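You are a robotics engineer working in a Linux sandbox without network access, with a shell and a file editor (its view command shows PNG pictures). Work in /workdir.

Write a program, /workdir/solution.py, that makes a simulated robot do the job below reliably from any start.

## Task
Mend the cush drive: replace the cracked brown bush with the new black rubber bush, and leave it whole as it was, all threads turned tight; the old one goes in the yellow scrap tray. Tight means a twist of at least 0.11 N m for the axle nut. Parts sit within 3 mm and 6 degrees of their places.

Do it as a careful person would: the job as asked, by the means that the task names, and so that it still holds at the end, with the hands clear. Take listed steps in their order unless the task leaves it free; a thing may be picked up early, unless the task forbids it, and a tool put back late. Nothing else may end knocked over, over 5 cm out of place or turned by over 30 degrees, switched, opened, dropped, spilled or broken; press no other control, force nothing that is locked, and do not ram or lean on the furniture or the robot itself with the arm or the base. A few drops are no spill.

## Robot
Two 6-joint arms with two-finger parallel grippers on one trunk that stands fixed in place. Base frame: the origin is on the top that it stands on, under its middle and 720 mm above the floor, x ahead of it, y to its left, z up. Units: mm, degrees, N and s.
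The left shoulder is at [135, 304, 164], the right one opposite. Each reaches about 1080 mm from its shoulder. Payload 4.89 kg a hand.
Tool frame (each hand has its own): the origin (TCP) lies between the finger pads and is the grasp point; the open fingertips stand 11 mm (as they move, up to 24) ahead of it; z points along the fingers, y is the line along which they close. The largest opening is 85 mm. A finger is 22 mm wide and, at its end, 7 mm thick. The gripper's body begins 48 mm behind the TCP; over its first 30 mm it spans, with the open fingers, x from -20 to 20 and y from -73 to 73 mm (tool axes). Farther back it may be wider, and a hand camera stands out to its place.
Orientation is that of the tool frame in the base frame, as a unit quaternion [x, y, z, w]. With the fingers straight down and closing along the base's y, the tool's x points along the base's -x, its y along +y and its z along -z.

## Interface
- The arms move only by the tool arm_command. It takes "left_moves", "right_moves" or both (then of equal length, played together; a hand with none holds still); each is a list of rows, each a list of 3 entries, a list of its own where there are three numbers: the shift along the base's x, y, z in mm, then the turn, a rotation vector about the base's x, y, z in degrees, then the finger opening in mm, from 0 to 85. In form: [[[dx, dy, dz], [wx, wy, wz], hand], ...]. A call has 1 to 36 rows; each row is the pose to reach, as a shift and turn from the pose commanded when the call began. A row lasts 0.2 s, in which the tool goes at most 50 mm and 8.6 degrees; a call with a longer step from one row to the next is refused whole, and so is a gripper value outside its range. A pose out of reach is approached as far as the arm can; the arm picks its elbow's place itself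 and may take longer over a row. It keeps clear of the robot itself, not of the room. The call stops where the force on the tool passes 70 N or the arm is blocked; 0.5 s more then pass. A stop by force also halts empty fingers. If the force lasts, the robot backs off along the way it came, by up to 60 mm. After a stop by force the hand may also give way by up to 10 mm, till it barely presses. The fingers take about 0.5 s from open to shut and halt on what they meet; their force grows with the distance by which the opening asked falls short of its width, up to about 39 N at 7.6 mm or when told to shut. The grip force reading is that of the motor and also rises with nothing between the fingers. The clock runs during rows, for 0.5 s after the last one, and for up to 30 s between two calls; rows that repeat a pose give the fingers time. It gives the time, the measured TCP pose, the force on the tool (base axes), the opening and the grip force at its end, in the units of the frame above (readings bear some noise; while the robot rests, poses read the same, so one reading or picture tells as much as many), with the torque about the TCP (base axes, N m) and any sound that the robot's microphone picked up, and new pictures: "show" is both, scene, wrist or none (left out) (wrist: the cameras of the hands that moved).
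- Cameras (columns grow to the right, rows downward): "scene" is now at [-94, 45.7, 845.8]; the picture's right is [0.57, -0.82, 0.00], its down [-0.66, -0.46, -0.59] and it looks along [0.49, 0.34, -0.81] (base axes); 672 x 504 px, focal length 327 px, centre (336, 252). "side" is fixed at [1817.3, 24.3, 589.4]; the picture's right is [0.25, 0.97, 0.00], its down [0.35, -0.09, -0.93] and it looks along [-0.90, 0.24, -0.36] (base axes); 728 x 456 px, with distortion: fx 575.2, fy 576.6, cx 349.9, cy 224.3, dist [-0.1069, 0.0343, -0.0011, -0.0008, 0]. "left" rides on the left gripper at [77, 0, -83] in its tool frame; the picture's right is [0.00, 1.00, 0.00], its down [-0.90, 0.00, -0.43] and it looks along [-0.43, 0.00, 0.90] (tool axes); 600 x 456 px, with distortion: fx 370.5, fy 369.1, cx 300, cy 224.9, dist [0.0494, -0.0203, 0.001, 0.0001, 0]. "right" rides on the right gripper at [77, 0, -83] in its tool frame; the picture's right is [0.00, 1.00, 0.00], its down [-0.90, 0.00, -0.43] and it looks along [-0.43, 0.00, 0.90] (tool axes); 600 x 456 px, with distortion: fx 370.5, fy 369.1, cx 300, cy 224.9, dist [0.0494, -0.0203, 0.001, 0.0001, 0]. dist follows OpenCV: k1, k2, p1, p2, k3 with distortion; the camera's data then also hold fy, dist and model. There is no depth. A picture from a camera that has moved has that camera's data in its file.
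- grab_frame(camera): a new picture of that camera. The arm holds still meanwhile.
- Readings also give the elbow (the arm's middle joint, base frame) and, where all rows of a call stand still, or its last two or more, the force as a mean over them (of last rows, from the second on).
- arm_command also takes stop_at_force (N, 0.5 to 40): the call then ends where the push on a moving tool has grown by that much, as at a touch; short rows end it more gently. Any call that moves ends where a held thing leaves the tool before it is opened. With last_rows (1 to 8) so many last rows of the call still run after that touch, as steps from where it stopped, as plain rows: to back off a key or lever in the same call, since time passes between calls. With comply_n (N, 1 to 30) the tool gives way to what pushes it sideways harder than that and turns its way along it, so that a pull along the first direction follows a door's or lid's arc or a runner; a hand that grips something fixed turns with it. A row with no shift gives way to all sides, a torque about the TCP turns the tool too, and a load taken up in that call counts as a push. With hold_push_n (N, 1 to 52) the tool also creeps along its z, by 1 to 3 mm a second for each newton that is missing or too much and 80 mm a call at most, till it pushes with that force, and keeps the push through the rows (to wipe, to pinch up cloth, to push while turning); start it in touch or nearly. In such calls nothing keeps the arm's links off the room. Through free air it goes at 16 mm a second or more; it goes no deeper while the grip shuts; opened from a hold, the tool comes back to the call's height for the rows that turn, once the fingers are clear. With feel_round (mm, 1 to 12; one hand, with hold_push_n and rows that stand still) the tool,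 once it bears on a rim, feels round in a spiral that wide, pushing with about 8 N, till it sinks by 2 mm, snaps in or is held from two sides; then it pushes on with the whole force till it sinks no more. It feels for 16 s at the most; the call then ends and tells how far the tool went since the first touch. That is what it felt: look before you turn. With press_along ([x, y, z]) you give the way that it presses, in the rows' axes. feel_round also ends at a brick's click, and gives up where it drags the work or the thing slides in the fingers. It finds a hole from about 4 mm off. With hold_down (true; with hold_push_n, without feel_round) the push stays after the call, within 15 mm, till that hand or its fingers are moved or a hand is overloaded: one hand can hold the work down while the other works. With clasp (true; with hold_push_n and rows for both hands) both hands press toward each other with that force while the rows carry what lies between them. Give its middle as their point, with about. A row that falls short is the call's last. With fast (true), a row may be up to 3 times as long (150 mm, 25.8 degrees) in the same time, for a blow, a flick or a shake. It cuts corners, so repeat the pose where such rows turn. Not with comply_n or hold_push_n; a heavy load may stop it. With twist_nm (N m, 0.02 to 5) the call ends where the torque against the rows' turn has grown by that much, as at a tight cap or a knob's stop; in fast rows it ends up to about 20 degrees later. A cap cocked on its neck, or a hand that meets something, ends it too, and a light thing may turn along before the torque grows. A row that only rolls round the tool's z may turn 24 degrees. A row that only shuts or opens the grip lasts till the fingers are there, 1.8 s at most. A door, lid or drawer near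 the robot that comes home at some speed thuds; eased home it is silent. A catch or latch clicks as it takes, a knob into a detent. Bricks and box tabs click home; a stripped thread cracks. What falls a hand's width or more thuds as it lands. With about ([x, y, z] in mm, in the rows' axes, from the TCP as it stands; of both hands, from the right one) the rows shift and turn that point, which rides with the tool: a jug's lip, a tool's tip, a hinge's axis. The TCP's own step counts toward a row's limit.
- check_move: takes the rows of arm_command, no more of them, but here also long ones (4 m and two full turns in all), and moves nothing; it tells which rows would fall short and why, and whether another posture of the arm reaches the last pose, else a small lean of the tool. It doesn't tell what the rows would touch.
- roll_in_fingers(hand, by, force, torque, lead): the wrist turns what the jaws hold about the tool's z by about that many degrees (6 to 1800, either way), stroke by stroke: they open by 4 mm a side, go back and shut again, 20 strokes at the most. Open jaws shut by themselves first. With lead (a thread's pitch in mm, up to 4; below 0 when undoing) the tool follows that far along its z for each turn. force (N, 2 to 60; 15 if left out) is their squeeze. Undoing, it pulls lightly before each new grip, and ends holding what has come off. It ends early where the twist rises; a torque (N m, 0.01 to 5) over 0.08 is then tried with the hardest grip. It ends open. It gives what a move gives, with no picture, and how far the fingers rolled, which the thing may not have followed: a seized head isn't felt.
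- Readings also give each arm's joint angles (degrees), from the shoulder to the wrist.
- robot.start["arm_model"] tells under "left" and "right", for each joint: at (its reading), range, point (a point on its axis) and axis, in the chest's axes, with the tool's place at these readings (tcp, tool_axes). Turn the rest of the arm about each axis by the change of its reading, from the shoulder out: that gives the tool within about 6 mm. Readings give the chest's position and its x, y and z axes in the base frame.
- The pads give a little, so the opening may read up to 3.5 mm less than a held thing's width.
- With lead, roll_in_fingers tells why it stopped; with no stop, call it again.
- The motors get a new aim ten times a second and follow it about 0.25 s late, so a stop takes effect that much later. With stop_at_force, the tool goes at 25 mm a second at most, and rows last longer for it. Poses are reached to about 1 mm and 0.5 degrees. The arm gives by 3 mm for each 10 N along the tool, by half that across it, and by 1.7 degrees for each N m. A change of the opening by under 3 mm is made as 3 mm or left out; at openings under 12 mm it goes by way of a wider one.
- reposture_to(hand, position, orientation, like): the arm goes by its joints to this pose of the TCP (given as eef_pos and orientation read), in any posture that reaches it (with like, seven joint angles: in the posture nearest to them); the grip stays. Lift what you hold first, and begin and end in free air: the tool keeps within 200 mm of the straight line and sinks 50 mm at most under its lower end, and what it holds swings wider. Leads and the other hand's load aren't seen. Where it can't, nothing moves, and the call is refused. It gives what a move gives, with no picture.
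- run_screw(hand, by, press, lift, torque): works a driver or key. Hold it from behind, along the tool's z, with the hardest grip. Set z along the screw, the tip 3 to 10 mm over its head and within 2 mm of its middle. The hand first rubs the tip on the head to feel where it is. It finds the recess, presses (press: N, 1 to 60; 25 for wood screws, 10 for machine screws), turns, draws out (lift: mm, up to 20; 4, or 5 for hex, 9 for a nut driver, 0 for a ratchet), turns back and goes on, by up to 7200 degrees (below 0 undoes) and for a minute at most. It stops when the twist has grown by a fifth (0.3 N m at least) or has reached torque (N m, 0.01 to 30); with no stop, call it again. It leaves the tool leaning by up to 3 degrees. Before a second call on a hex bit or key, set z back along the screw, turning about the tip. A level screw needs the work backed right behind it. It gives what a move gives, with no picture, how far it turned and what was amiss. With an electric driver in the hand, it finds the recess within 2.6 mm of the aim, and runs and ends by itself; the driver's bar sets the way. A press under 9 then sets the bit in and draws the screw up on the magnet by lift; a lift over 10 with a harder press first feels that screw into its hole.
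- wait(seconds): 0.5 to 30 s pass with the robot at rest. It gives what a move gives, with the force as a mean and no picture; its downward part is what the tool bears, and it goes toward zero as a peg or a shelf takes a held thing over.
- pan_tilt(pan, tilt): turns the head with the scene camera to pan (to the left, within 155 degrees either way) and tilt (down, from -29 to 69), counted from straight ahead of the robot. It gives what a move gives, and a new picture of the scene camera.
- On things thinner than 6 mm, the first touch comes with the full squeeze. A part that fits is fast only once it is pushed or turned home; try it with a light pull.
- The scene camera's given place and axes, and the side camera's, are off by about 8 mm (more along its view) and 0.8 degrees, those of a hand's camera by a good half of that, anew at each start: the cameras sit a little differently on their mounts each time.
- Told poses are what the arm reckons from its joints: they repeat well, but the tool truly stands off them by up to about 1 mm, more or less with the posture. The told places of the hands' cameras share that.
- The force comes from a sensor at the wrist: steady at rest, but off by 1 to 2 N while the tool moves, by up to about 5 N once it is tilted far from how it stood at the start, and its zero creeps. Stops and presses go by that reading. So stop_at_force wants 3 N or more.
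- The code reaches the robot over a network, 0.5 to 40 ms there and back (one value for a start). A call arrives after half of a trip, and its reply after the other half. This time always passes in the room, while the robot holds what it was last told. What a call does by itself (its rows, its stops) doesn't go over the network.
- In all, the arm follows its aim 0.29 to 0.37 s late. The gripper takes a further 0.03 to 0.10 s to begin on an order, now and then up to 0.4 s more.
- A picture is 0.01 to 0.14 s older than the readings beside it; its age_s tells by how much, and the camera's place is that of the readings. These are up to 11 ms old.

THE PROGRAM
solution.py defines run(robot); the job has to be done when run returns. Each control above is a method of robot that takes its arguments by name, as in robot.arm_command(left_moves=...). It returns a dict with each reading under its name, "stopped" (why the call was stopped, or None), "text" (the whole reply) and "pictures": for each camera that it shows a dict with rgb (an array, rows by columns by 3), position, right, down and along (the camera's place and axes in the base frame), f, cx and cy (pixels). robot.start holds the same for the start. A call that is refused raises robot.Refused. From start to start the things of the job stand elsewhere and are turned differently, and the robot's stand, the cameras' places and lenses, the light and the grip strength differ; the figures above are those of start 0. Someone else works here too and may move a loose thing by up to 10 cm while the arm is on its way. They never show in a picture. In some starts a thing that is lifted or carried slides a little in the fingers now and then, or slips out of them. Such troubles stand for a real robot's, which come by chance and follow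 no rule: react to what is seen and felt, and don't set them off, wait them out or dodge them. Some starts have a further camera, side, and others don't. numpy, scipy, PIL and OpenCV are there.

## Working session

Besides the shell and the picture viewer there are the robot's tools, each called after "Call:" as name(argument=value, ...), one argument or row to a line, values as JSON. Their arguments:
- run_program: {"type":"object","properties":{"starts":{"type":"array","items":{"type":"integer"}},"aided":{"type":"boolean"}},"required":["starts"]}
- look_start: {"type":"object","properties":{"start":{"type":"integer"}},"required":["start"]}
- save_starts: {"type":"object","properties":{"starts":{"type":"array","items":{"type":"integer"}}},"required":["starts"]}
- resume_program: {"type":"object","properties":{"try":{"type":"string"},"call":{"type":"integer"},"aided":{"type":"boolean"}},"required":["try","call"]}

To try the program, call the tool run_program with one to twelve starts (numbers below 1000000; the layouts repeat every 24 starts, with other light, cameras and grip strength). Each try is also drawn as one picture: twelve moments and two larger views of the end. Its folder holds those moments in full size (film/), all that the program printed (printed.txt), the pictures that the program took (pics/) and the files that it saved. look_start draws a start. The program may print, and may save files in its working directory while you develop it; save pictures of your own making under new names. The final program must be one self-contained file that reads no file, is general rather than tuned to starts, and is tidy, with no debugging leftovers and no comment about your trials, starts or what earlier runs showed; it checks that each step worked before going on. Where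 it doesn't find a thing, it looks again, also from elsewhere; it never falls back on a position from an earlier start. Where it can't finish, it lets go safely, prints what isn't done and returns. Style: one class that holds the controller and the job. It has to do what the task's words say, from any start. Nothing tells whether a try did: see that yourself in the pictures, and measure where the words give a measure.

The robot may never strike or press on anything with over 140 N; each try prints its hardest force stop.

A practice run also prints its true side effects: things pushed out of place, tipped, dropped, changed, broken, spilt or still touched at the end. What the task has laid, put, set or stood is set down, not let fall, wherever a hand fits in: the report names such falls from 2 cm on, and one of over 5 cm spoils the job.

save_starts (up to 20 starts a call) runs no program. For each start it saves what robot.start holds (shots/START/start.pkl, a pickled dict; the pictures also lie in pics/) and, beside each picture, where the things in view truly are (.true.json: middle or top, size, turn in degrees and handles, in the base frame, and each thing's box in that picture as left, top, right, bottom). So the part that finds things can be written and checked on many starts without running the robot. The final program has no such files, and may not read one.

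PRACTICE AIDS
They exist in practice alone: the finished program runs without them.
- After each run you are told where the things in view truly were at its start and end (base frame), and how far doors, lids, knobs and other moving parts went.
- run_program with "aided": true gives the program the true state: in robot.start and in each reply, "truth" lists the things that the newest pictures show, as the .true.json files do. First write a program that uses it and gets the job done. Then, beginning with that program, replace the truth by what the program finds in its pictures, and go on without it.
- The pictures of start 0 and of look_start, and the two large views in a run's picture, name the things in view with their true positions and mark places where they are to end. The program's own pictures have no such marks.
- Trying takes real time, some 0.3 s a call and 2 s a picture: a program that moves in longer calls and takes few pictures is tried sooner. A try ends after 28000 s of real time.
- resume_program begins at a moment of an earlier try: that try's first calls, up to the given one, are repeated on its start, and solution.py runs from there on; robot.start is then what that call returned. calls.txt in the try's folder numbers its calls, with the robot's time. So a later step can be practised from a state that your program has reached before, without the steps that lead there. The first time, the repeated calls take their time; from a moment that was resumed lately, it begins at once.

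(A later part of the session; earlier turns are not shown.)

View /workdir/tmp/a.png

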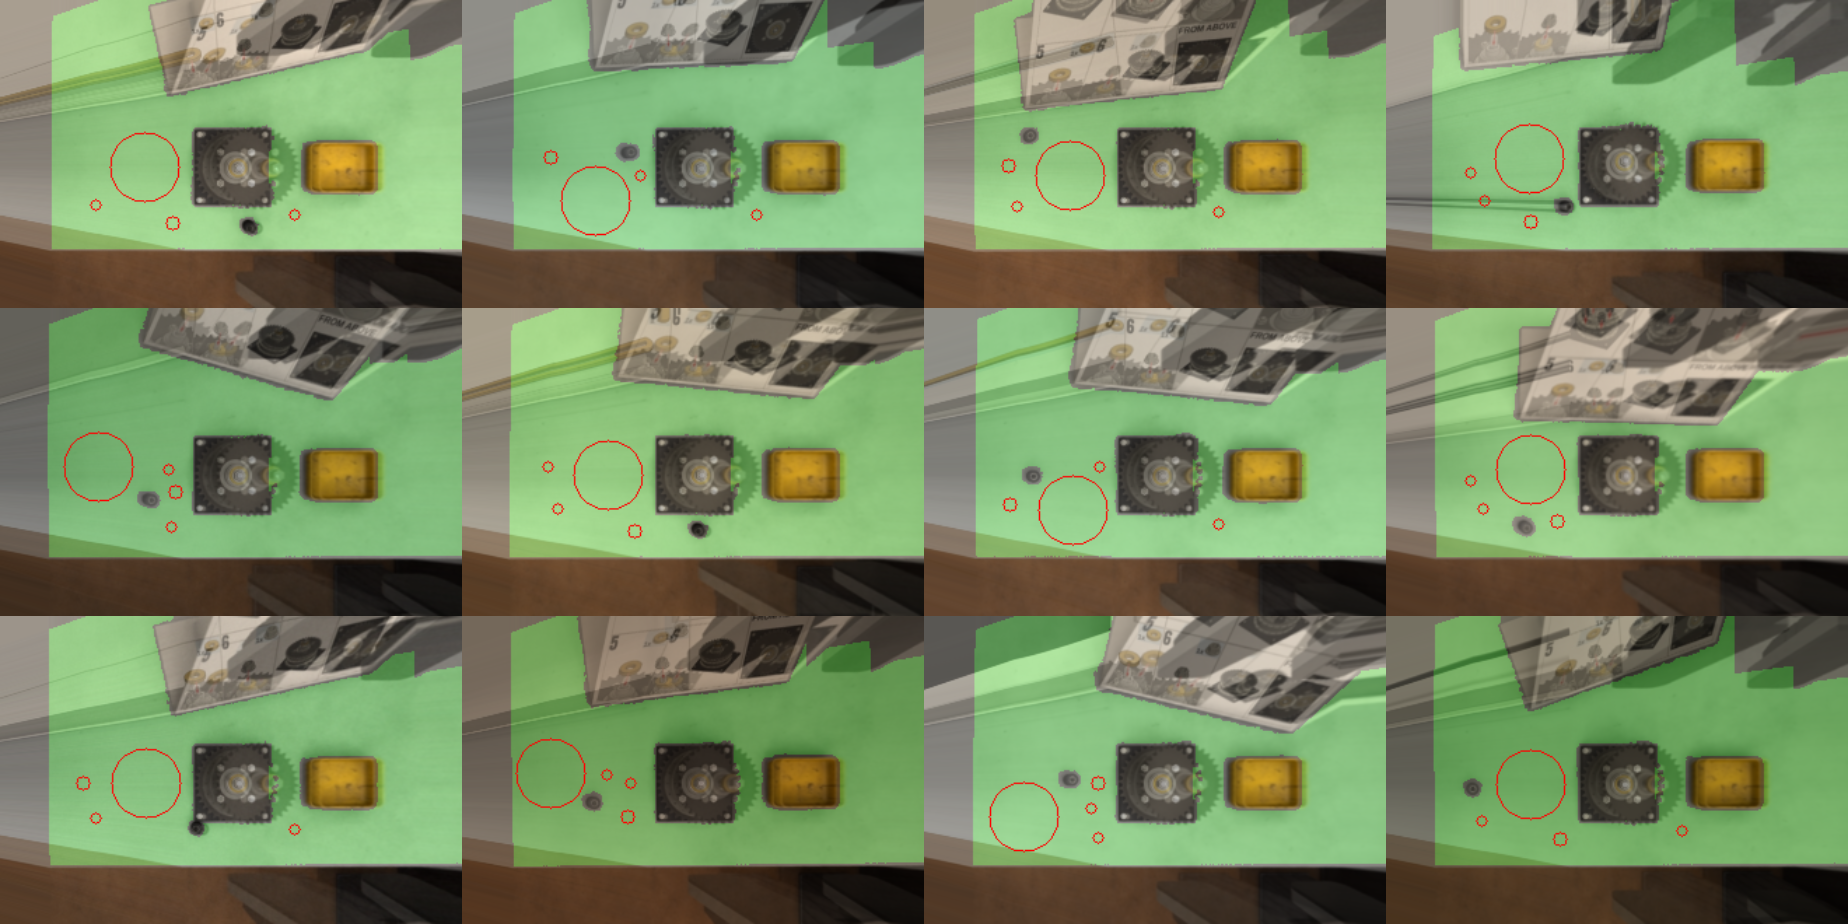

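Call:
run_program(
  starts=[1,5],
  aided=true,
)

```text
start 1: the program ran to its end; ended at 3 s after 3 calls; force stops 0; side effects: none; picture: runs/012_start1/film.png
truly, at the start (base frame, mm): sprocket carrier middle [700.0, 375.0, 59.0], turned 0.0 degrees; wheel spacer middle [700.0, 375.0, 83.0], turned 0.0 degrees; thick axle washer middle [700.0, 375.0, 93.0], turned 0.0 degrees; black rubber bush middle [672.0, 347.0, 44.0], turned 0.0 degrees; black rubber bush middle [735.0, 250.0, 12.0], turned -64.0 degrees; axle nut middle [700.0, 375.0, 102.0], turned 0.0 degrees; cracked brown bush middle [728.0, 347.0, 44.0], turned 0.0 degrees; scrap top [920.0, 375.0, 4.0], turned 0.0 degrees; leaflet middle [750.0, 671.0, 133.0], turned 13.0 degrees
truly, at the end (base frame, mm): sprocket carrier middle [700.0, 375.0, 59.0], turned 0.0 degrees; wheel spacer middle [700.0, 375.0, 83.0], turned 0.0 degrees; thick axle washer middle [700.0, 375.0, 93.0], turned 0.0 degrees; black rubber bush middle [672.0, 347.0, 44.0], turned 0.0 degrees; black rubber bush middle [735.0, 250.0, 12.0], turned -64.0 degrees; axle nut middle [700.0, 375.0, 102.0], turned 0.0 degrees; cracked brown bush middle [728.0, 347.0, 44.0], turned 0.0 degrees; scrap top [920.0, 375.0, 4.0], turned 0.0 degrees

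  File "solution.py", line 753, in snapshot
    return self.make_view(self.reading["pictures"]["left"], self.tcp, self.tool_axes, self.reading["left_opening"])
                                                            ^^^^^^^^
  File "solution.py", line 937, in tcp
    return np.array(self.reading["left_eef_pos"], float)
                    ~~~~~~~~~~~~^^^^^^^^^^^^^^^^
KeyError: 'left_eef_pos'

start 5: the program ran to its end; ended at 3 s after 3 calls; force stops 0; side effects: none; picture: runs/012_start5/film.png
truly, at the start (base frame, mm): sprocket carrier middle [700.0, 375.0, 59.0], turned 0.0 degrees; wheel spacer middle [700.0, 375.0, 83.0], turned 0.0 degrees; thick axle washer middle [700.0, 375.0, 93.0], turned 0.0 degrees; black rubber bush middle [520.0, 324.0, 12.0], turned 134.0 degrees; axle nut middle [700.0, 375.0, 102.0], turned 0.0 degrees; cracked brown bush middle [728.0, 347.0, 44.0], turned 0.0 degrees; scrap top [920.0, 375.0, 4.0], turned 0.0 degrees; leaflet middle [738.0, 689.0, 133.0], turned -16.0 degrees
truly, at the end (base frame, mm): sprocket carrier middle [700.0, 375.0, 59.0], turned 0.0 degrees; wheel spacer middle [700.0, 375.0, 83.0], turned 0.0 degrees; thick axle washer middle [700.0, 375.0, 93.0], turned 0.0 degrees; black rubber bush middle [520.0, 324.0, 12.0], turned 134.0 degrees; axle nut middle [700.0, 375.0, 102.0], turned 0.0 degrees; cracked brown bush middle [728.0, 347.0, 44.0], turned 0.0 degrees; scrap top [920.0, 375.0, 4.0], turned 0.0 degrees

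  File "solution.py", line 753, in snapshot
    return self.make_view(self.reading["pictures"]["left"], self.tcp, self.tool_axes, self.reading["left_opening"])
                                                            ^^^^^^^^
  File "solution.py", line 937, in tcp
    return np.array(self.reading["left_eef_pos"], float)
                    ~~~~~~~~~~~~^^^^^^^^^^^^^^^^
KeyError: 'left_eef_pos'
```

```bash
cd /workdir; cat dev/build.sh; cat dev/dbg.py; wc dev/core.py
```

```text
#!/bin/bash
cd /workdir
if [ "$1" = final ]; then cp dev/core.py solution.py; else
{ cat dev/core.py; echo 'DEBUG_NAMES = "survey take_off scrap fit pick lay_aside carry_to_tray set_down insert square_up press_home screw_off screw_on snug sprockets calibrate free_spot locate_tray over_tray find_cracked_bush locate see_fitted see_loose candidates match'" $EXTRA"'"'; cat dev/dbg.py; for f in "${@:2}"; do cat $f; done; } > solution.py; fi
python3 -m py_compile solution.py


# ---- debugging wrapper
import pickle, traceback, time, builtins
_f = open('log.txt', 'w')
def _log(*a): builtins.print(*a, file=_f, flush=True)
def _fmt(x):
    if isinstance(x, Record): return getattr(x, 'name', None) or getattr(x, 'tag', '?')
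    if isinstance(x, np.ndarray): return str(np.round(x, 1).tolist()) if x.size < 4 else ('yaw%.1f tilt%.0f' % (heading(x[:, 0]), np.degrees(np.arccos(np.clip(x[2, 2],-1,1)))) if x.shape == (3, 3) else 'arr')
    if isinstance(x, (list, tuple)): return '(' + ','.join(_fmt(y) for y in x) + ')'
    if isinstance(x, (float, np.floating)): return '%.2f' % x
    return str(x)
class Debug(CushDriveRepair):
    depth = 0; n = 0; quiet = 0
    def play(s, poses, **k):
        ok = super().play(poses, **k); l = s.reading
        ex = [x for x in l['text'].split('\n') if not x.startswith(('stopped', 't:', 'left', 'right', 'chest', 'head'))]
        _log('  ' * s.depth + '.', l['t'], l['left_eef_pos'], 'y%.1f' % s.yaw, 'e', np.round(s.tcp - s.aim, 1), 'F', l['left_wrist_force'], 'Tz', l['left_ft_torque'][2], 'o', l['left_opening'], k or '', (l['stopped'] or '')[:75].replace('stopped in ','').replace('(left hand)',''), ex or '')
        return ok
    def snapshot(s):
        v = super().snapshot(); s.n += 1; v.tag = 'v%02d' % s.n
        pickle.dump(dict(pic=s.reading['pictures']['left'], tcp=v.tcp, R=v.tool_axes, opening=v.opening, truth=s.reading.get('truth'), mount=s.mount), open('%02d_%s.pkl' % (s.n, s.ctx), 'wb'))
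        _log('  ' * s.depth + 'PIC', v.tag, *[(t['name'].split()[-1], t['centre'], t['yaw'], t['tilt']) for t in s.reading.get('truth') or [] if 'centre' in t and (t['centre'][2] < 40 or t['tilt'] > 2)])
        return v
    ctx = ''
def _wrap(name):
    f = getattr(CushDriveRepair, name)
    def g(s, *a, **k):
        if s.quiet: return f(s, *a, **k)
        s.ctx = name + ('_' + a[0].name.split()[-1] if a and hasattr(a[0], 'name') else '')
        _log('  ' * s.depth + name, _fmt(a)); s.depth += 1; t = time.process_time()
        if name == 'candidates': s.quiet += 1
        try: r = f(s, *a, **k)
        finally:
            s.depth -= 1
            if name == 'candidates': s.quiet -= 1
        extra = _fmt((a[0].place, a[0].axes, a[0].fitted)) if name in ('see_fitted', 'see_loose', 'locate') and a[0].place is not None else _fmt(a[0].offset) if name == 'square_up' else _fmt((s.hub, s.hub_yaw)) + str(np.round(s.mount, 2)) if name == 'calibrate' and s.hub is not None else _fmt((s.tray.place, s.tray.yaw)) if name == 'locate_tray' else ''
        if r is not None or extra: _log('  ' * s.depth + '->', name, _fmt(r), extra, 'cpu%.1f' % (time.process_time() - t))
        return r
    setattr(Debug, name, g)
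for _n in DEBUG_NAMES.split(): _wrap(_n)
def run(robot):
    try: Debug(robot).run()
    except Exception:
        _log(traceback.format_exc()); print(traceback.format_exc()[-400:])
 1026  5821 50719 dev/core.py
```

```bash
cd /workdir; sed -n 1,520p dev/core.py
```

```text
"""Mends the cush drive with the left arm and its hand camera.

Things are found by matching edge models of their shapes against the pictures; the camera's
mount is calibrated on the drive itself. Units are mm, degrees and N, in the base frame.
"""
from types import SimpleNamespace as Record

import cv2
import numpy as np
from scipy.spatial.transform import Rotation


def turn(x=0.0, y=0.0, z=0.0):
    return Rotation.from_rotvec([x, y, z], degrees=True).as_matrix()


def heading(vector):
    return np.degrees(np.arctan2(vector[1], vector[0]))


def wrap(angle, period=360):
    return (angle + period / 2) % period - period / 2


def apart(one, other):
    """Level distance between places."""
    return np.linalg.norm(np.asarray(one)[..., :2] - np.asarray(other)[..., :2], axis=-1)


def polar(radius, angles):
    angles = np.radians(angles)
    return np.stack([radius * np.cos(angles), radius * np.sin(angles)], -1)


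def polygon(corners, per_side):
    """An outline: points along it, and its direction at each."""
    sides = np.roll(corners, -1, 0) - corners
    shares = (np.arange(per_side) + 0.5) / per_side
    points = (corners[:, None] + shares[:, None] * sides[:, None]).reshape(-1, 2)
    return points, np.repeat(sides / np.linalg.norm(sides, axis=1)[:, None], per_side, 0)


def circle(radius):
    angles = np.linspace(0, 360, int(np.clip(4 * radius, 24, 72)), endpoint=False)
    return polar(radius, angles), polar(1, angles + 90)


def hexagon(flats):
    return polygon(polar(flats / np.sqrt(3), np.arange(30, 390, 60)), 4)


def solid(outline, low, high, at=(0, 0), drawn=True):
    """An outline raised between two heights; one that isn't drawn only hides what is behind it."""
    return Record(outline=outline, low=low, high=high, at=np.array(at, float), drawn=drawn)


def mark(outline, height, at=(0, 0)):
    """An outline on a flat face."""
    return solid(outline, height - 0.01, height, at)


def raised(model, by):
    return [solid(s.outline, s.low + by, s.high + by, s.at, s.drawn) for s in model]


# Shapes of the loose parts, about their middles.
DIAGONALS = (45, 135, 225, 315)
PIN_CIRCLE = 40
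TEETH = polygon(polar(np.tile([69.5, 76.9, 76.9, 69.5], 36),
                      (np.arange(0, 360, 10)[:, None] + [-6.6, -3.8, -2.6, 0.2]).ravel()), 1)
SPROCKET = ([mark(TEETH, 6.7), mark(circle(29.8), 6.7)]
            + [mark(hexagon(12.7), 12, polar(PIN_CIRCLE, a)) for a in DIAGONALS])
CARRIER = SPROCKET + [solid(circle(21.9), 4, 17, drawn=False)]
NUT = [solid(circle(11.3), -6, -3.5), solid(hexagon(16.6), -3.5, 5, drawn=False),
       mark(hexagon(14.9), 6), mark(hexagon(10.7), 6)]
WASHER = [solid(circle(15.7), -3.5, 3.5), mark(circle(7), 3.5)]
SPACER = [solid(circle(11.25), -6, 6), mark(circle(6.9), 6)]
BUSH = [solid(circle(12.9), -10, 10.6), mark(circle(6.8), 12), mark(circle(5.4), 12)]

# The whole drive, about the middle of its plate's underside.
PLATE_SIDE, PLATE_TOP = 160, 6.6
HUB_RADIUS, HUB_TOP = 70, 46
SPROCKET_RADIUS, SPROCKET_TOP = 77, 65.7
AXLE_TOP = 109
DRIVE = (raised(CARRIER, 59)
         + [mark(circle(15.8), 96), solid(circle(11), 77, AXLE_TOP, drawn=False),
            solid(circle(HUB_RADIUS - 2), PLATE_TOP, HUB_TOP, drawn=False),
            solid(polygon(polar(PLATE_SIDE / np.sqrt(2), DIAGONALS), 40), 0, PLATE_TOP)]
         + [mark(circle(6.35), 8.4, polar(97.5, a)) for a in DIAGONALS])
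PITCH = 1.5
TRAY_FLOOR, TRAY_RIM = 4, 30

CRUISE = 145          # height of the TCP at which the fingers pass over the axle
INSPECT = 185         # height of the TCP for pictures of the drive
SURVEY = 400          # height of the TCP for pictures of the table
VANTAGES = ((430, 380), (720, 380), (620, 150), (620, 580), (330, 150))
WIDE_OPEN = 85
SNUG = 0.25           # N m; the nut counts as tight from 0.11 on
ATTEMPTS = 6


class CushDriveRepair:
    """The job, the search for its parts and the control of the arm."""

    def __init__(self, robot):
        self.robot = robot
        self.reading = robot.start
        self.aim, self.aim_axes = self.tcp, self.tool_axes
        self.yaw, self.pitch = heading(self.tool_axes[:, 1]) - 90, 0.0
        self.opening = WIDE_OPEN
        picture = robot.start["pictures"]["left"]
        self.lens_place = (np.array(picture["position"]) - self.tcp) @ self.tool_axes
        self.lens_axes = np.array([picture[k] for k in ("right", "down", "along")]) @ self.tool_axes
        self.mount = np.zeros(6)
        self.hub = self.hub_yaw = self.table = self.tray = self.held = None
        self.blocked = []

        def part(name, model, colour, radius, height, width, grip, seat, turns=(0,)):
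            """Width is what the fingers read; grip is the TCP's height over the part's middle."""
            return Record(name=name, model=model, colour=colour, radius=radius, height=height,
                          width=width, grip=grip, seat=seat, turns=turns, socket=np.zeros(2),
                          place=None, axes=np.eye(3), spot=None, fitted=False)

        self.nut = part("axle nut", NUT, "steel", 12, 12, 16.8, 22.5, 102, np.arange(0, 60, 10))
        self.washer = part("washer", WASHER, "warm", 16, 7, 32, 21.5, 92.5)
        self.spacer = part("spacer", SPACER, "steel", 12, 12, 23, 20, 83)
        self.carrier = part("sprocket carrier", CARRIER, None, SPROCKET_RADIUS, 36, 44, 30.5, 59,
                            np.arange(-90, 90, 2.5))
        self.old_bush = part("cracked bush", BUSH, "warm", 13, 24, 26, 27.5, 44)
        self.new_bush = part("new bush", BUSH, "dark", 13, 24, 26, 27.5, 44)
        self.stack = [self.carrier, self.spacer, self.washer, self.nut]
        self.parts = self.stack + [self.old_bush, self.new_bush]

    # ------------------------------------------------------------------ the job

    def run(self):
        steps = [("find the drive, the tray and the new bush", self.survey)]
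        steps += [(f"take off the {p.name}", lambda p=p: self.take_off(p)) for p in self.stack[::-1]]
        steps += [("put the cracked bush in the tray", self.scrap)]
        steps += [(f"fit the {p.name}", lambda p=p: self.fit(p)) for p in [self.new_bush] + self.stack]
        for done, (_, step) in enumerate(steps):
            try:
                step()
            except (RuntimeError, self.robot.Refused) as trouble:
                print(f"Stopped: {trouble}. Not done: " + "; ".join(s[0] for s in steps[done:]) + ".")
                break
        else:
            print("The cush drive is mended and the axle nut is tight.")
        self.withdraw()

    def survey(self):
        """Finds the drive and what is around it, and plans where the parts are laid aside."""
        self.move([*self.aim[:2], max(self.aim[2], SURVEY)])
        views = []
        for vantage in VANTAGES:
            views.append(self.look(vantage, SURVEY))
            if len(views) > 1 and any(self.calibrate(guess, views) for guess in self.sprockets(views, 0)):
                break
        else:
            raise RuntimeError("the drive isn't found")
        for part in self.stack:
            part.place, part.axes, part.fitted = self.seat_of(part), turn(z=self.hub_yaw), True
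        self.map_table(views)
        self.locate_tray(views)
        self.locate(self.new_bush, views)
        for part in self.stack:
            part.spot = self.free_spot(part)

    def take_off(self, part):
        """Brings a part from wherever it is to stand on the table."""
        for _ in range(ATTEMPTS):
            self.locate(part)
            if self.stands_free(part):
                return
            if self.pick(part):
                self.lay_aside(part)
        raise RuntimeError(f"the {part.name} can't be laid aside")

    def scrap(self):
        bush = self.old_bush
        self.find_cracked_bush()
        for _ in range(ATTEMPTS):
            self.locate(bush)
            if not bush.fitted:
                self.locate_tray()
                if self.in_tray(bush.place, 5):
                    return
            if self.pick(bush) and self.carry_to_tray(bush):
                self.set_down(bush, TRAY_FLOOR)
        raise RuntimeError("the cracked bush doesn't get into the tray")

    def fit(self, part):
        for _ in range(ATTEMPTS):
            self.locate(part)
            if not self.stands_free(part):
                self.take_off(part)
            if not (self.pick(part) and self.insert(part)):
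                continue
            if part is self.nut:
                home = self.screw_on()
            else:
                self.release()
                home = part is not self.new_bush or self.press_home(part)
            if self.see_fitted(part) and home and self.is_seated(part):
                return
        raise RuntimeError(f"the {part.name} doesn't go into its place")

    def withdraw(self):
        """Sets down what is still held and takes the hand clear."""
        try:
            if self.held is not None:
                self.lay_aside(self.held)
        except (RuntimeError, self.robot.Refused) as trouble:
            print(f"While letting go: {trouble}.")
        self.move([*self.aim[:2], max(self.aim[2], SURVEY - 100)])

    # ------------------------------------------------------------------ handling

    def seat_of(self, part):
        return np.array([*(self.hub[:2] + part.socket), part.seat])

    def is_seated(self, part):
        """Spacer and washer have play on the axle, which blurs the height they are seen at."""
        slack = 3.5 if part in (self.spacer, self.washer) else 2
        square = part is not self.carrier or abs(wrap(heading(part.axes[:, 0]) - self.hub_yaw, 90)) < 4
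        return part.fitted and square and part.place[2] < part.seat + slack

    def stands_free(self, part):
        return not part.fitted and part.place[2] < part.height / 2 + 1 and part.axes[2, 2] > 0.9

    def pick(self, part):
        """Grips a part where it was last seen and draws it off its seat."""
        opening = part.width + 14
        yaw = self.seat_yaw(part) if part.fitted else self.grip_yaw(part, part.place)
        target = part.place + [0, 0, part.grip]
        self.travel(target, max(target[2] + 35, AXLE_TOP + 30 if part.fitted else 0), yaw, opening)
        if not self.move(target, step=5, stop_at_force=8) and self.tcp[2] > target[2] + 3:
            return False
        self.grip(part)
        if not self.still_held():
            return False
        if part.fitted and part is self.nut:
            self.screw_off()
        elif part.fitted and part.model is BUSH:
            self.move(self.aim + [0, 0, 21], step=3)
        part.fitted = False
        return self.still_held()

    def grip(self, part):
        self.jaws(part.width - 10)
        self.held = part
        part.offset = np.array([0, 0, part.grip], float)

    def release(self):
        self.jaws(self.held.width + 14)
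        self.held = None

    def still_held(self):
        """Checks the width between the fingers, and notes where the part is or was lost."""
        part = self.held
        part.place = self.tcp + self.tool_axes @ part.offset
        excess = self.reading["left_opening"] - part.width
        if -2 < excess < 3.5:
            return True
        self.release()
        return False

    def seat_yaw(self, part):
        """How the hand is turned at a part's seat."""
        if part is self.nut:
            low = self.roll_range()[0]
            return low + (heading(part.axes[:, 0]) + 30 - low) % 60
        if part.model is BUSH:
            return wrap(heading(part.socket), 180)
        return wrap(self.hub_yaw, 90)

    def grip_yaw(self, part, place):
        """The turn of the hand that keeps fingers, knuckles and camera clear of other things."""
        if part is self.nut and self.held is None:
            yaws = wrap(heading(part.axes[:, 0]) + 30, 60) + np.arange(-120, 181, 60)
        elif part is self.carrier:
            yaws = [self.yaw] if self.held else wrap(heading(part.axes[:, 0]), 90) + np.arange(-90, 181, 90)
        else:
            yaws = np.arange(-120, 166, 15)
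        half = part.width / 2 + 7
        hand = np.array([[x, side * y, z] for side in (-1, 1) for xs, y, z in (
            ((-13, 0, 13), half + 10, 24), ((-15, 15), half + 24, -5), ((-22, 22), 62, -30),
            ((-22, 22), 75, -45), ((57, 77, 100), 25, -58), ((57, 77, 100), 0, -58)) for x in xs])

        def cost(yaw):
            points = place + [0, 0, part.grip] + hand @ self.attitude(yaw).T
            return np.maximum(self.relief(points, part) - points[:, 2], 0).sum() + 0.01 * abs(yaw)
        return min((yaw for yaw in yaws if -125 <= yaw <= 170), key=cost)

    def carry(self, part, target, yaw):
        """Takes the held part over a place, no higher than what it passes calls for."""
        start, target = self.aim[:2], np.array(target[:2], float)
        count = int(max(apart(start, target) / 20, abs(yaw - self.yaw) / 7.5, 1)) + 1
        track = np.linspace(start, target, count + 1)
        gap = apart(track, self.hub) - max(part.radius, 30)
        foot = np.interp(gap, [8, 28, 85, 110], [AXLE_TOP + 10, 86, 86, 48])
        heights = foot + part.height / 2 + part.grip
        yaws = np.linspace(self.yaw, yaw, count + 1)
        if self.move([*start, heights[0]], step=10):
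            self.play([([*p, z], y, self.pitch) for p, z, y in zip(track, heights, yaws)][1:])
        if not self.still_held():
            return False
        if self.reading["stopped"]:
            raise RuntimeError(f"the hand was stopped while it carried the {part.name}")
        self.trim()
        return True

    def lay_aside(self, part):
        for _ in range(3):
            if part.spot is None:
                part.spot = self.free_spot(part)
            rest = np.array([*part.spot, part.height / 2])
            yaw = self.grip_yaw(part, rest)
            turned = turn(z=yaw - self.yaw) @ part.axes
            if not self.carry(part, rest, yaw):
                return
            part.axes = turned
            if self.set_down(part, 0):
                return
            self.blocked.append(Record(place=rest, radius=part.radius, height=part.height))
            part.spot = None
        raise RuntimeError(f"there is no room for the {part.name}")

    def carry_to_tray(self, bush):
        for _ in range(3):
            if not self.carry(bush, self.tray.place, self.tray.yaw):
                return False
            if self.over_tray(self.snapshot()):
                return True
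            self.locate_tray()
            if not self.still_held():
                return False
        raise RuntimeError("the tray doesn't stay in one place")

    def set_down(self, part, floor):
        """Lowers the held part till it bears, and lets go unless something is in its way."""
        rest = floor + part.height / 2 + part.grip
        self.move([*self.aim[:2], rest - 8], step=5, stop_at_force=4)
        if self.still_held():
            if self.tcp[2] > rest + 10:
                return False
            part.place[2] = floor + part.height / 2
            self.release()
        return True

    def insert(self, part):
        """Lowers the held part onto the axle or into its socket; lays it aside if it won't go."""
        seat = self.seat_of(part)
        yaw = self.roll_range()[1] if part is self.nut else self.seat_yaw(part)
        if not self.carry(part, seat, yaw):
            return False
        if part is self.carrier:
            self.square_up(part)
        rise = part.height / 2 + part.offset[2]
        entry = (HUB_TOP if part.model is BUSH else AXLE_TOP) + rise
        bottom = seat[2] + part.offset[2] + (8 if part is self.nut else 0)
        over = (seat - self.tool_axes @ part.offset)[:2]
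        self.move([*over, entry + 7], step=10)
        self.align(over)
        force = 8 if part is self.carrier else 5
        for felt in range(3):
            self.move([*self.aim[:2], bottom - 5], step=5, stop_at_force=force)
            if not self.still_held():
                return False
            if self.tcp[2] < bottom + 2.5 or felt == 2:
                break
            self.play([(self.aim, self.yaw, self.pitch)] * 2, hold_push_n=10, feel_round=5)
        if self.tcp[2] < entry - 2 and apart(self.tcp, over) < 7:
            return True
        self.lay_aside(part)
        return False

    def square_up(self, carrier):
        """Measures how the carrier hangs in the fingers and turns its pins over the bushes."""
        view = self.snapshot()
        guesses = [self.slide(view, CARRIER, carrier.place - [0, 0, sag], turn(z=self.hub_yaw + t), 8)
                   for sag in (0, 4, 8) for t in np.arange(-15, 16, 2.5)]
        _, place, axes = max(guesses, key=lambda guess: guess[0])
        place, axes = self.refine([view], CARRIER, place, axes, range(6))
        if self.agreement(view, CARRIER, place, axes) > 0.5:
            carrier.offset = (place - self.tcp) @ self.tool_axes
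            self.move(self.aim, yaw=self.yaw - wrap(heading(axes[:, 0]) - self.hub_yaw, 90))

    def press_home(self, bush):
        """Presses on the bush with shut fingers till it snaps into its socket."""
        seat = self.seat_of(bush)
        top = seat[2] + bush.height / 2 + self.fingertips(0)
        snapped = "snap" in self.reading["text"]
        self.move([*self.aim[:2], top + 16], step=15)
        self.jaws(0)
        self.move([*seat[:2], top + 16])
        self.move([*seat[:2], top - 4], step=5, stop_at_force=5)
        for push in (20, 35, 50):
            self.play([(self.aim, self.yaw, self.pitch)] * 5, hold_push_n=push)
            if snapped or "snap" in self.reading["text"]:
                return True
        return self.tcp[2] < top + 1

    def screw_off(self):
        """Undoes the gripped nut stroke by stroke till a light pull lifts it."""
        for _ in range(14):
            start, slack = self.aim, self.force[2]
            self.move(start + [0, 0, 3], step=2)
            if self.force[2] - slack > -2.5:
                return
            self.move(start)
            if self.yaw > self.roll_range()[1] - 60:
                self.regrip(-1)
            self.stroke(self.roll_range()[1])
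        raise RuntimeError("the axle nut doesn't come off")

    def screw_on(self):
        """Runs the held nut down its thread and tightens it; the fingers end open."""
        tight = False
        self.move(self.aim - [0, 0, 0.7])
        for count in range(11):
            if count:
                self.regrip(1)
            if not self.stroke(self.roll_range()[0] + 12, 22 if count < 5 else 9, twist_nm=0.15):
                tight = self.snug()
                if tight:
                    break
        self.release()
        return tight

    def snug(self):
        for _ in range(8):
            self.move(self.aim, yaw=self.yaw - 1.5)
            if self.reading["left_ft_torque"][2] > SNUG:
                return True
        return False

    def stroke(self, yaw, pace=22, **options):
        """Rolls the hand to a yaw while it follows the thread."""
        return self.move(self.aim + [0, 0, PITCH * (yaw - self.yaw) / 360], yaw=yaw, pace=pace, **options)

    def regrip(self, way):
        """Lets go of the nut and takes it by other flats, as far round as the wrist goes."""
        limit = self.roll_range()[way > 0]
        self.jaws(self.nut.width + 12)
        self.move([*self.hub[:2], self.aim[2]], pace=22,
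                  yaw=self.yaw + way * 60 * np.floor(way * (limit - self.yaw) / 60 + 0.05))
        self.trim()
        self.jaws(self.nut.width - 10)

    # ------------------------------------------------------------------ finding things

    def sprockets(self, views, foot):
        """Places that look like a dark disc with a bright middle, the likeliest first."""
        step, found = 4, []
        radius = np.hypot(*np.mgrid[-20:21, -20:21]) * step
        middle, ring = [(m / m.sum()).astype(np.float32) for m in (radius < 24, (radius > 48) & (radius < 66))]
        for view in views:
            grid = self.grid(view.tcp, 500, step, foot or SPROCKET_TOP)
            colours, seen = self.rectify(view, grid)
            light = np.log(colours.mean(2) + 10)
            dark = cv2.filter2D(light, -1, ring)
            spread = np.sqrt(np.abs(cv2.filter2D(light ** 2, -1, ring) - dark ** 2))
            merit = (cv2.filter2D(light, -1, middle) - dark - 1.5 * spread) * (cv2.filter2D(seen * 1.0, -1, ring) > 0.9)
            peaks = (merit > 0.1) & (merit == cv2.dilate(merit, np.ones((31, 31))))
            found += zip(merit[peaks], grid[peaks])
        return self.distinct(found, 40)[:4]

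    @staticmethod
    def distinct(rated, spacing):
        places = []
        for _, place in sorted(rated, key=lambda entry: -entry[0]):
            if all(apart(place, other) > spacing for other in places):
                places.append(place)
        return places

    def calibrate(self, guess, far_views):
        """Looks at the drive from three sides, and solves for its place and the camera's mount."""
        def spot(view, near, yaws):
            _, *pose = max((self.slide(view, DRIVE, np.array([*near[:2], z]), turn(z=yaw), 25)
                            for yaw in yaws for z in (-8, 0, 8)), key=lambda match: match[0])
            pose = self.refine([view], DRIVE, *pose, (0, 1, 2, 5))
            return pose if self.agreement(view, DRIVE, *pose) > 0.6 else None

        first = self.look(guess, SURVEY - 100)
        pose = spot(first, guess, self.carrier.turns)
        if pose is None:
            return False
        place, axes = np.array([*pose[0][:2], 0]), pose[1]
        sightings = []
        for view in [self.look(place, INSPECT, yaw) for yaw in (120, 0, -120)] + [first] + far_views:
            pose = spot(view, place, [heading(axes[:, 0])])
            if pose is not None:
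                sightings.append((view, self.measure(view, DRIVE, *pose, 2)))
        if len(sightings) < 4:
            return False
        place, axes = self.adjust(sightings, place, axes, (0, 1, 5), 7, with_mount=True)
        views = [view for view, _ in sightings]
        place, axes = self.refine(views, DRIVE, place, axes, (0, 1, 5), with_mount=True)
        self.hub, self.hub_yaw = place, heading(axes[:, 0])
        if np.median([self.agreement(view, DRIVE, place, axes) for view in views]) > 0.65:
            return True
        self.mount = np.zeros(6)
        return False

    def map_table(self, views):
        """Maps the bare table top around the drive."""
        step = 3
        grid = self.grid(self.hub, 540, step, 0)
        around = np.abs(apart(grid, self.hub) - 135) < 15
        pictures = [self.rectify(view, grid) for view in views]
        tone = np.median(np.concatenate([colours[seen & around] for colours, seen in pictures]), 0)
        bare = np.zeros(around.shape, np.uint8)
        for view, (colours, seen) in zip(views, pictures):
            light = colours.mean(2) + 1
            tint = np.abs(colours / light[..., None] - tone / tone.mean()).max(2)
            energy = cv2.dilate(view.tensor[..., 0] + view.tensor[..., 1], np.ones((3, 3)))
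            edge = self.sample(energy, self.project(view, grid)) > 3 * view.noise + (0.02 * light) ** 2
            plain = seen & ~edge & (tint < 0.09) & (np.abs(np.log(light / tone.mean())) < 0.5)
            _, labels = cv2.connectedComponents(plain.astype(np.uint8), connectivity=4)
```

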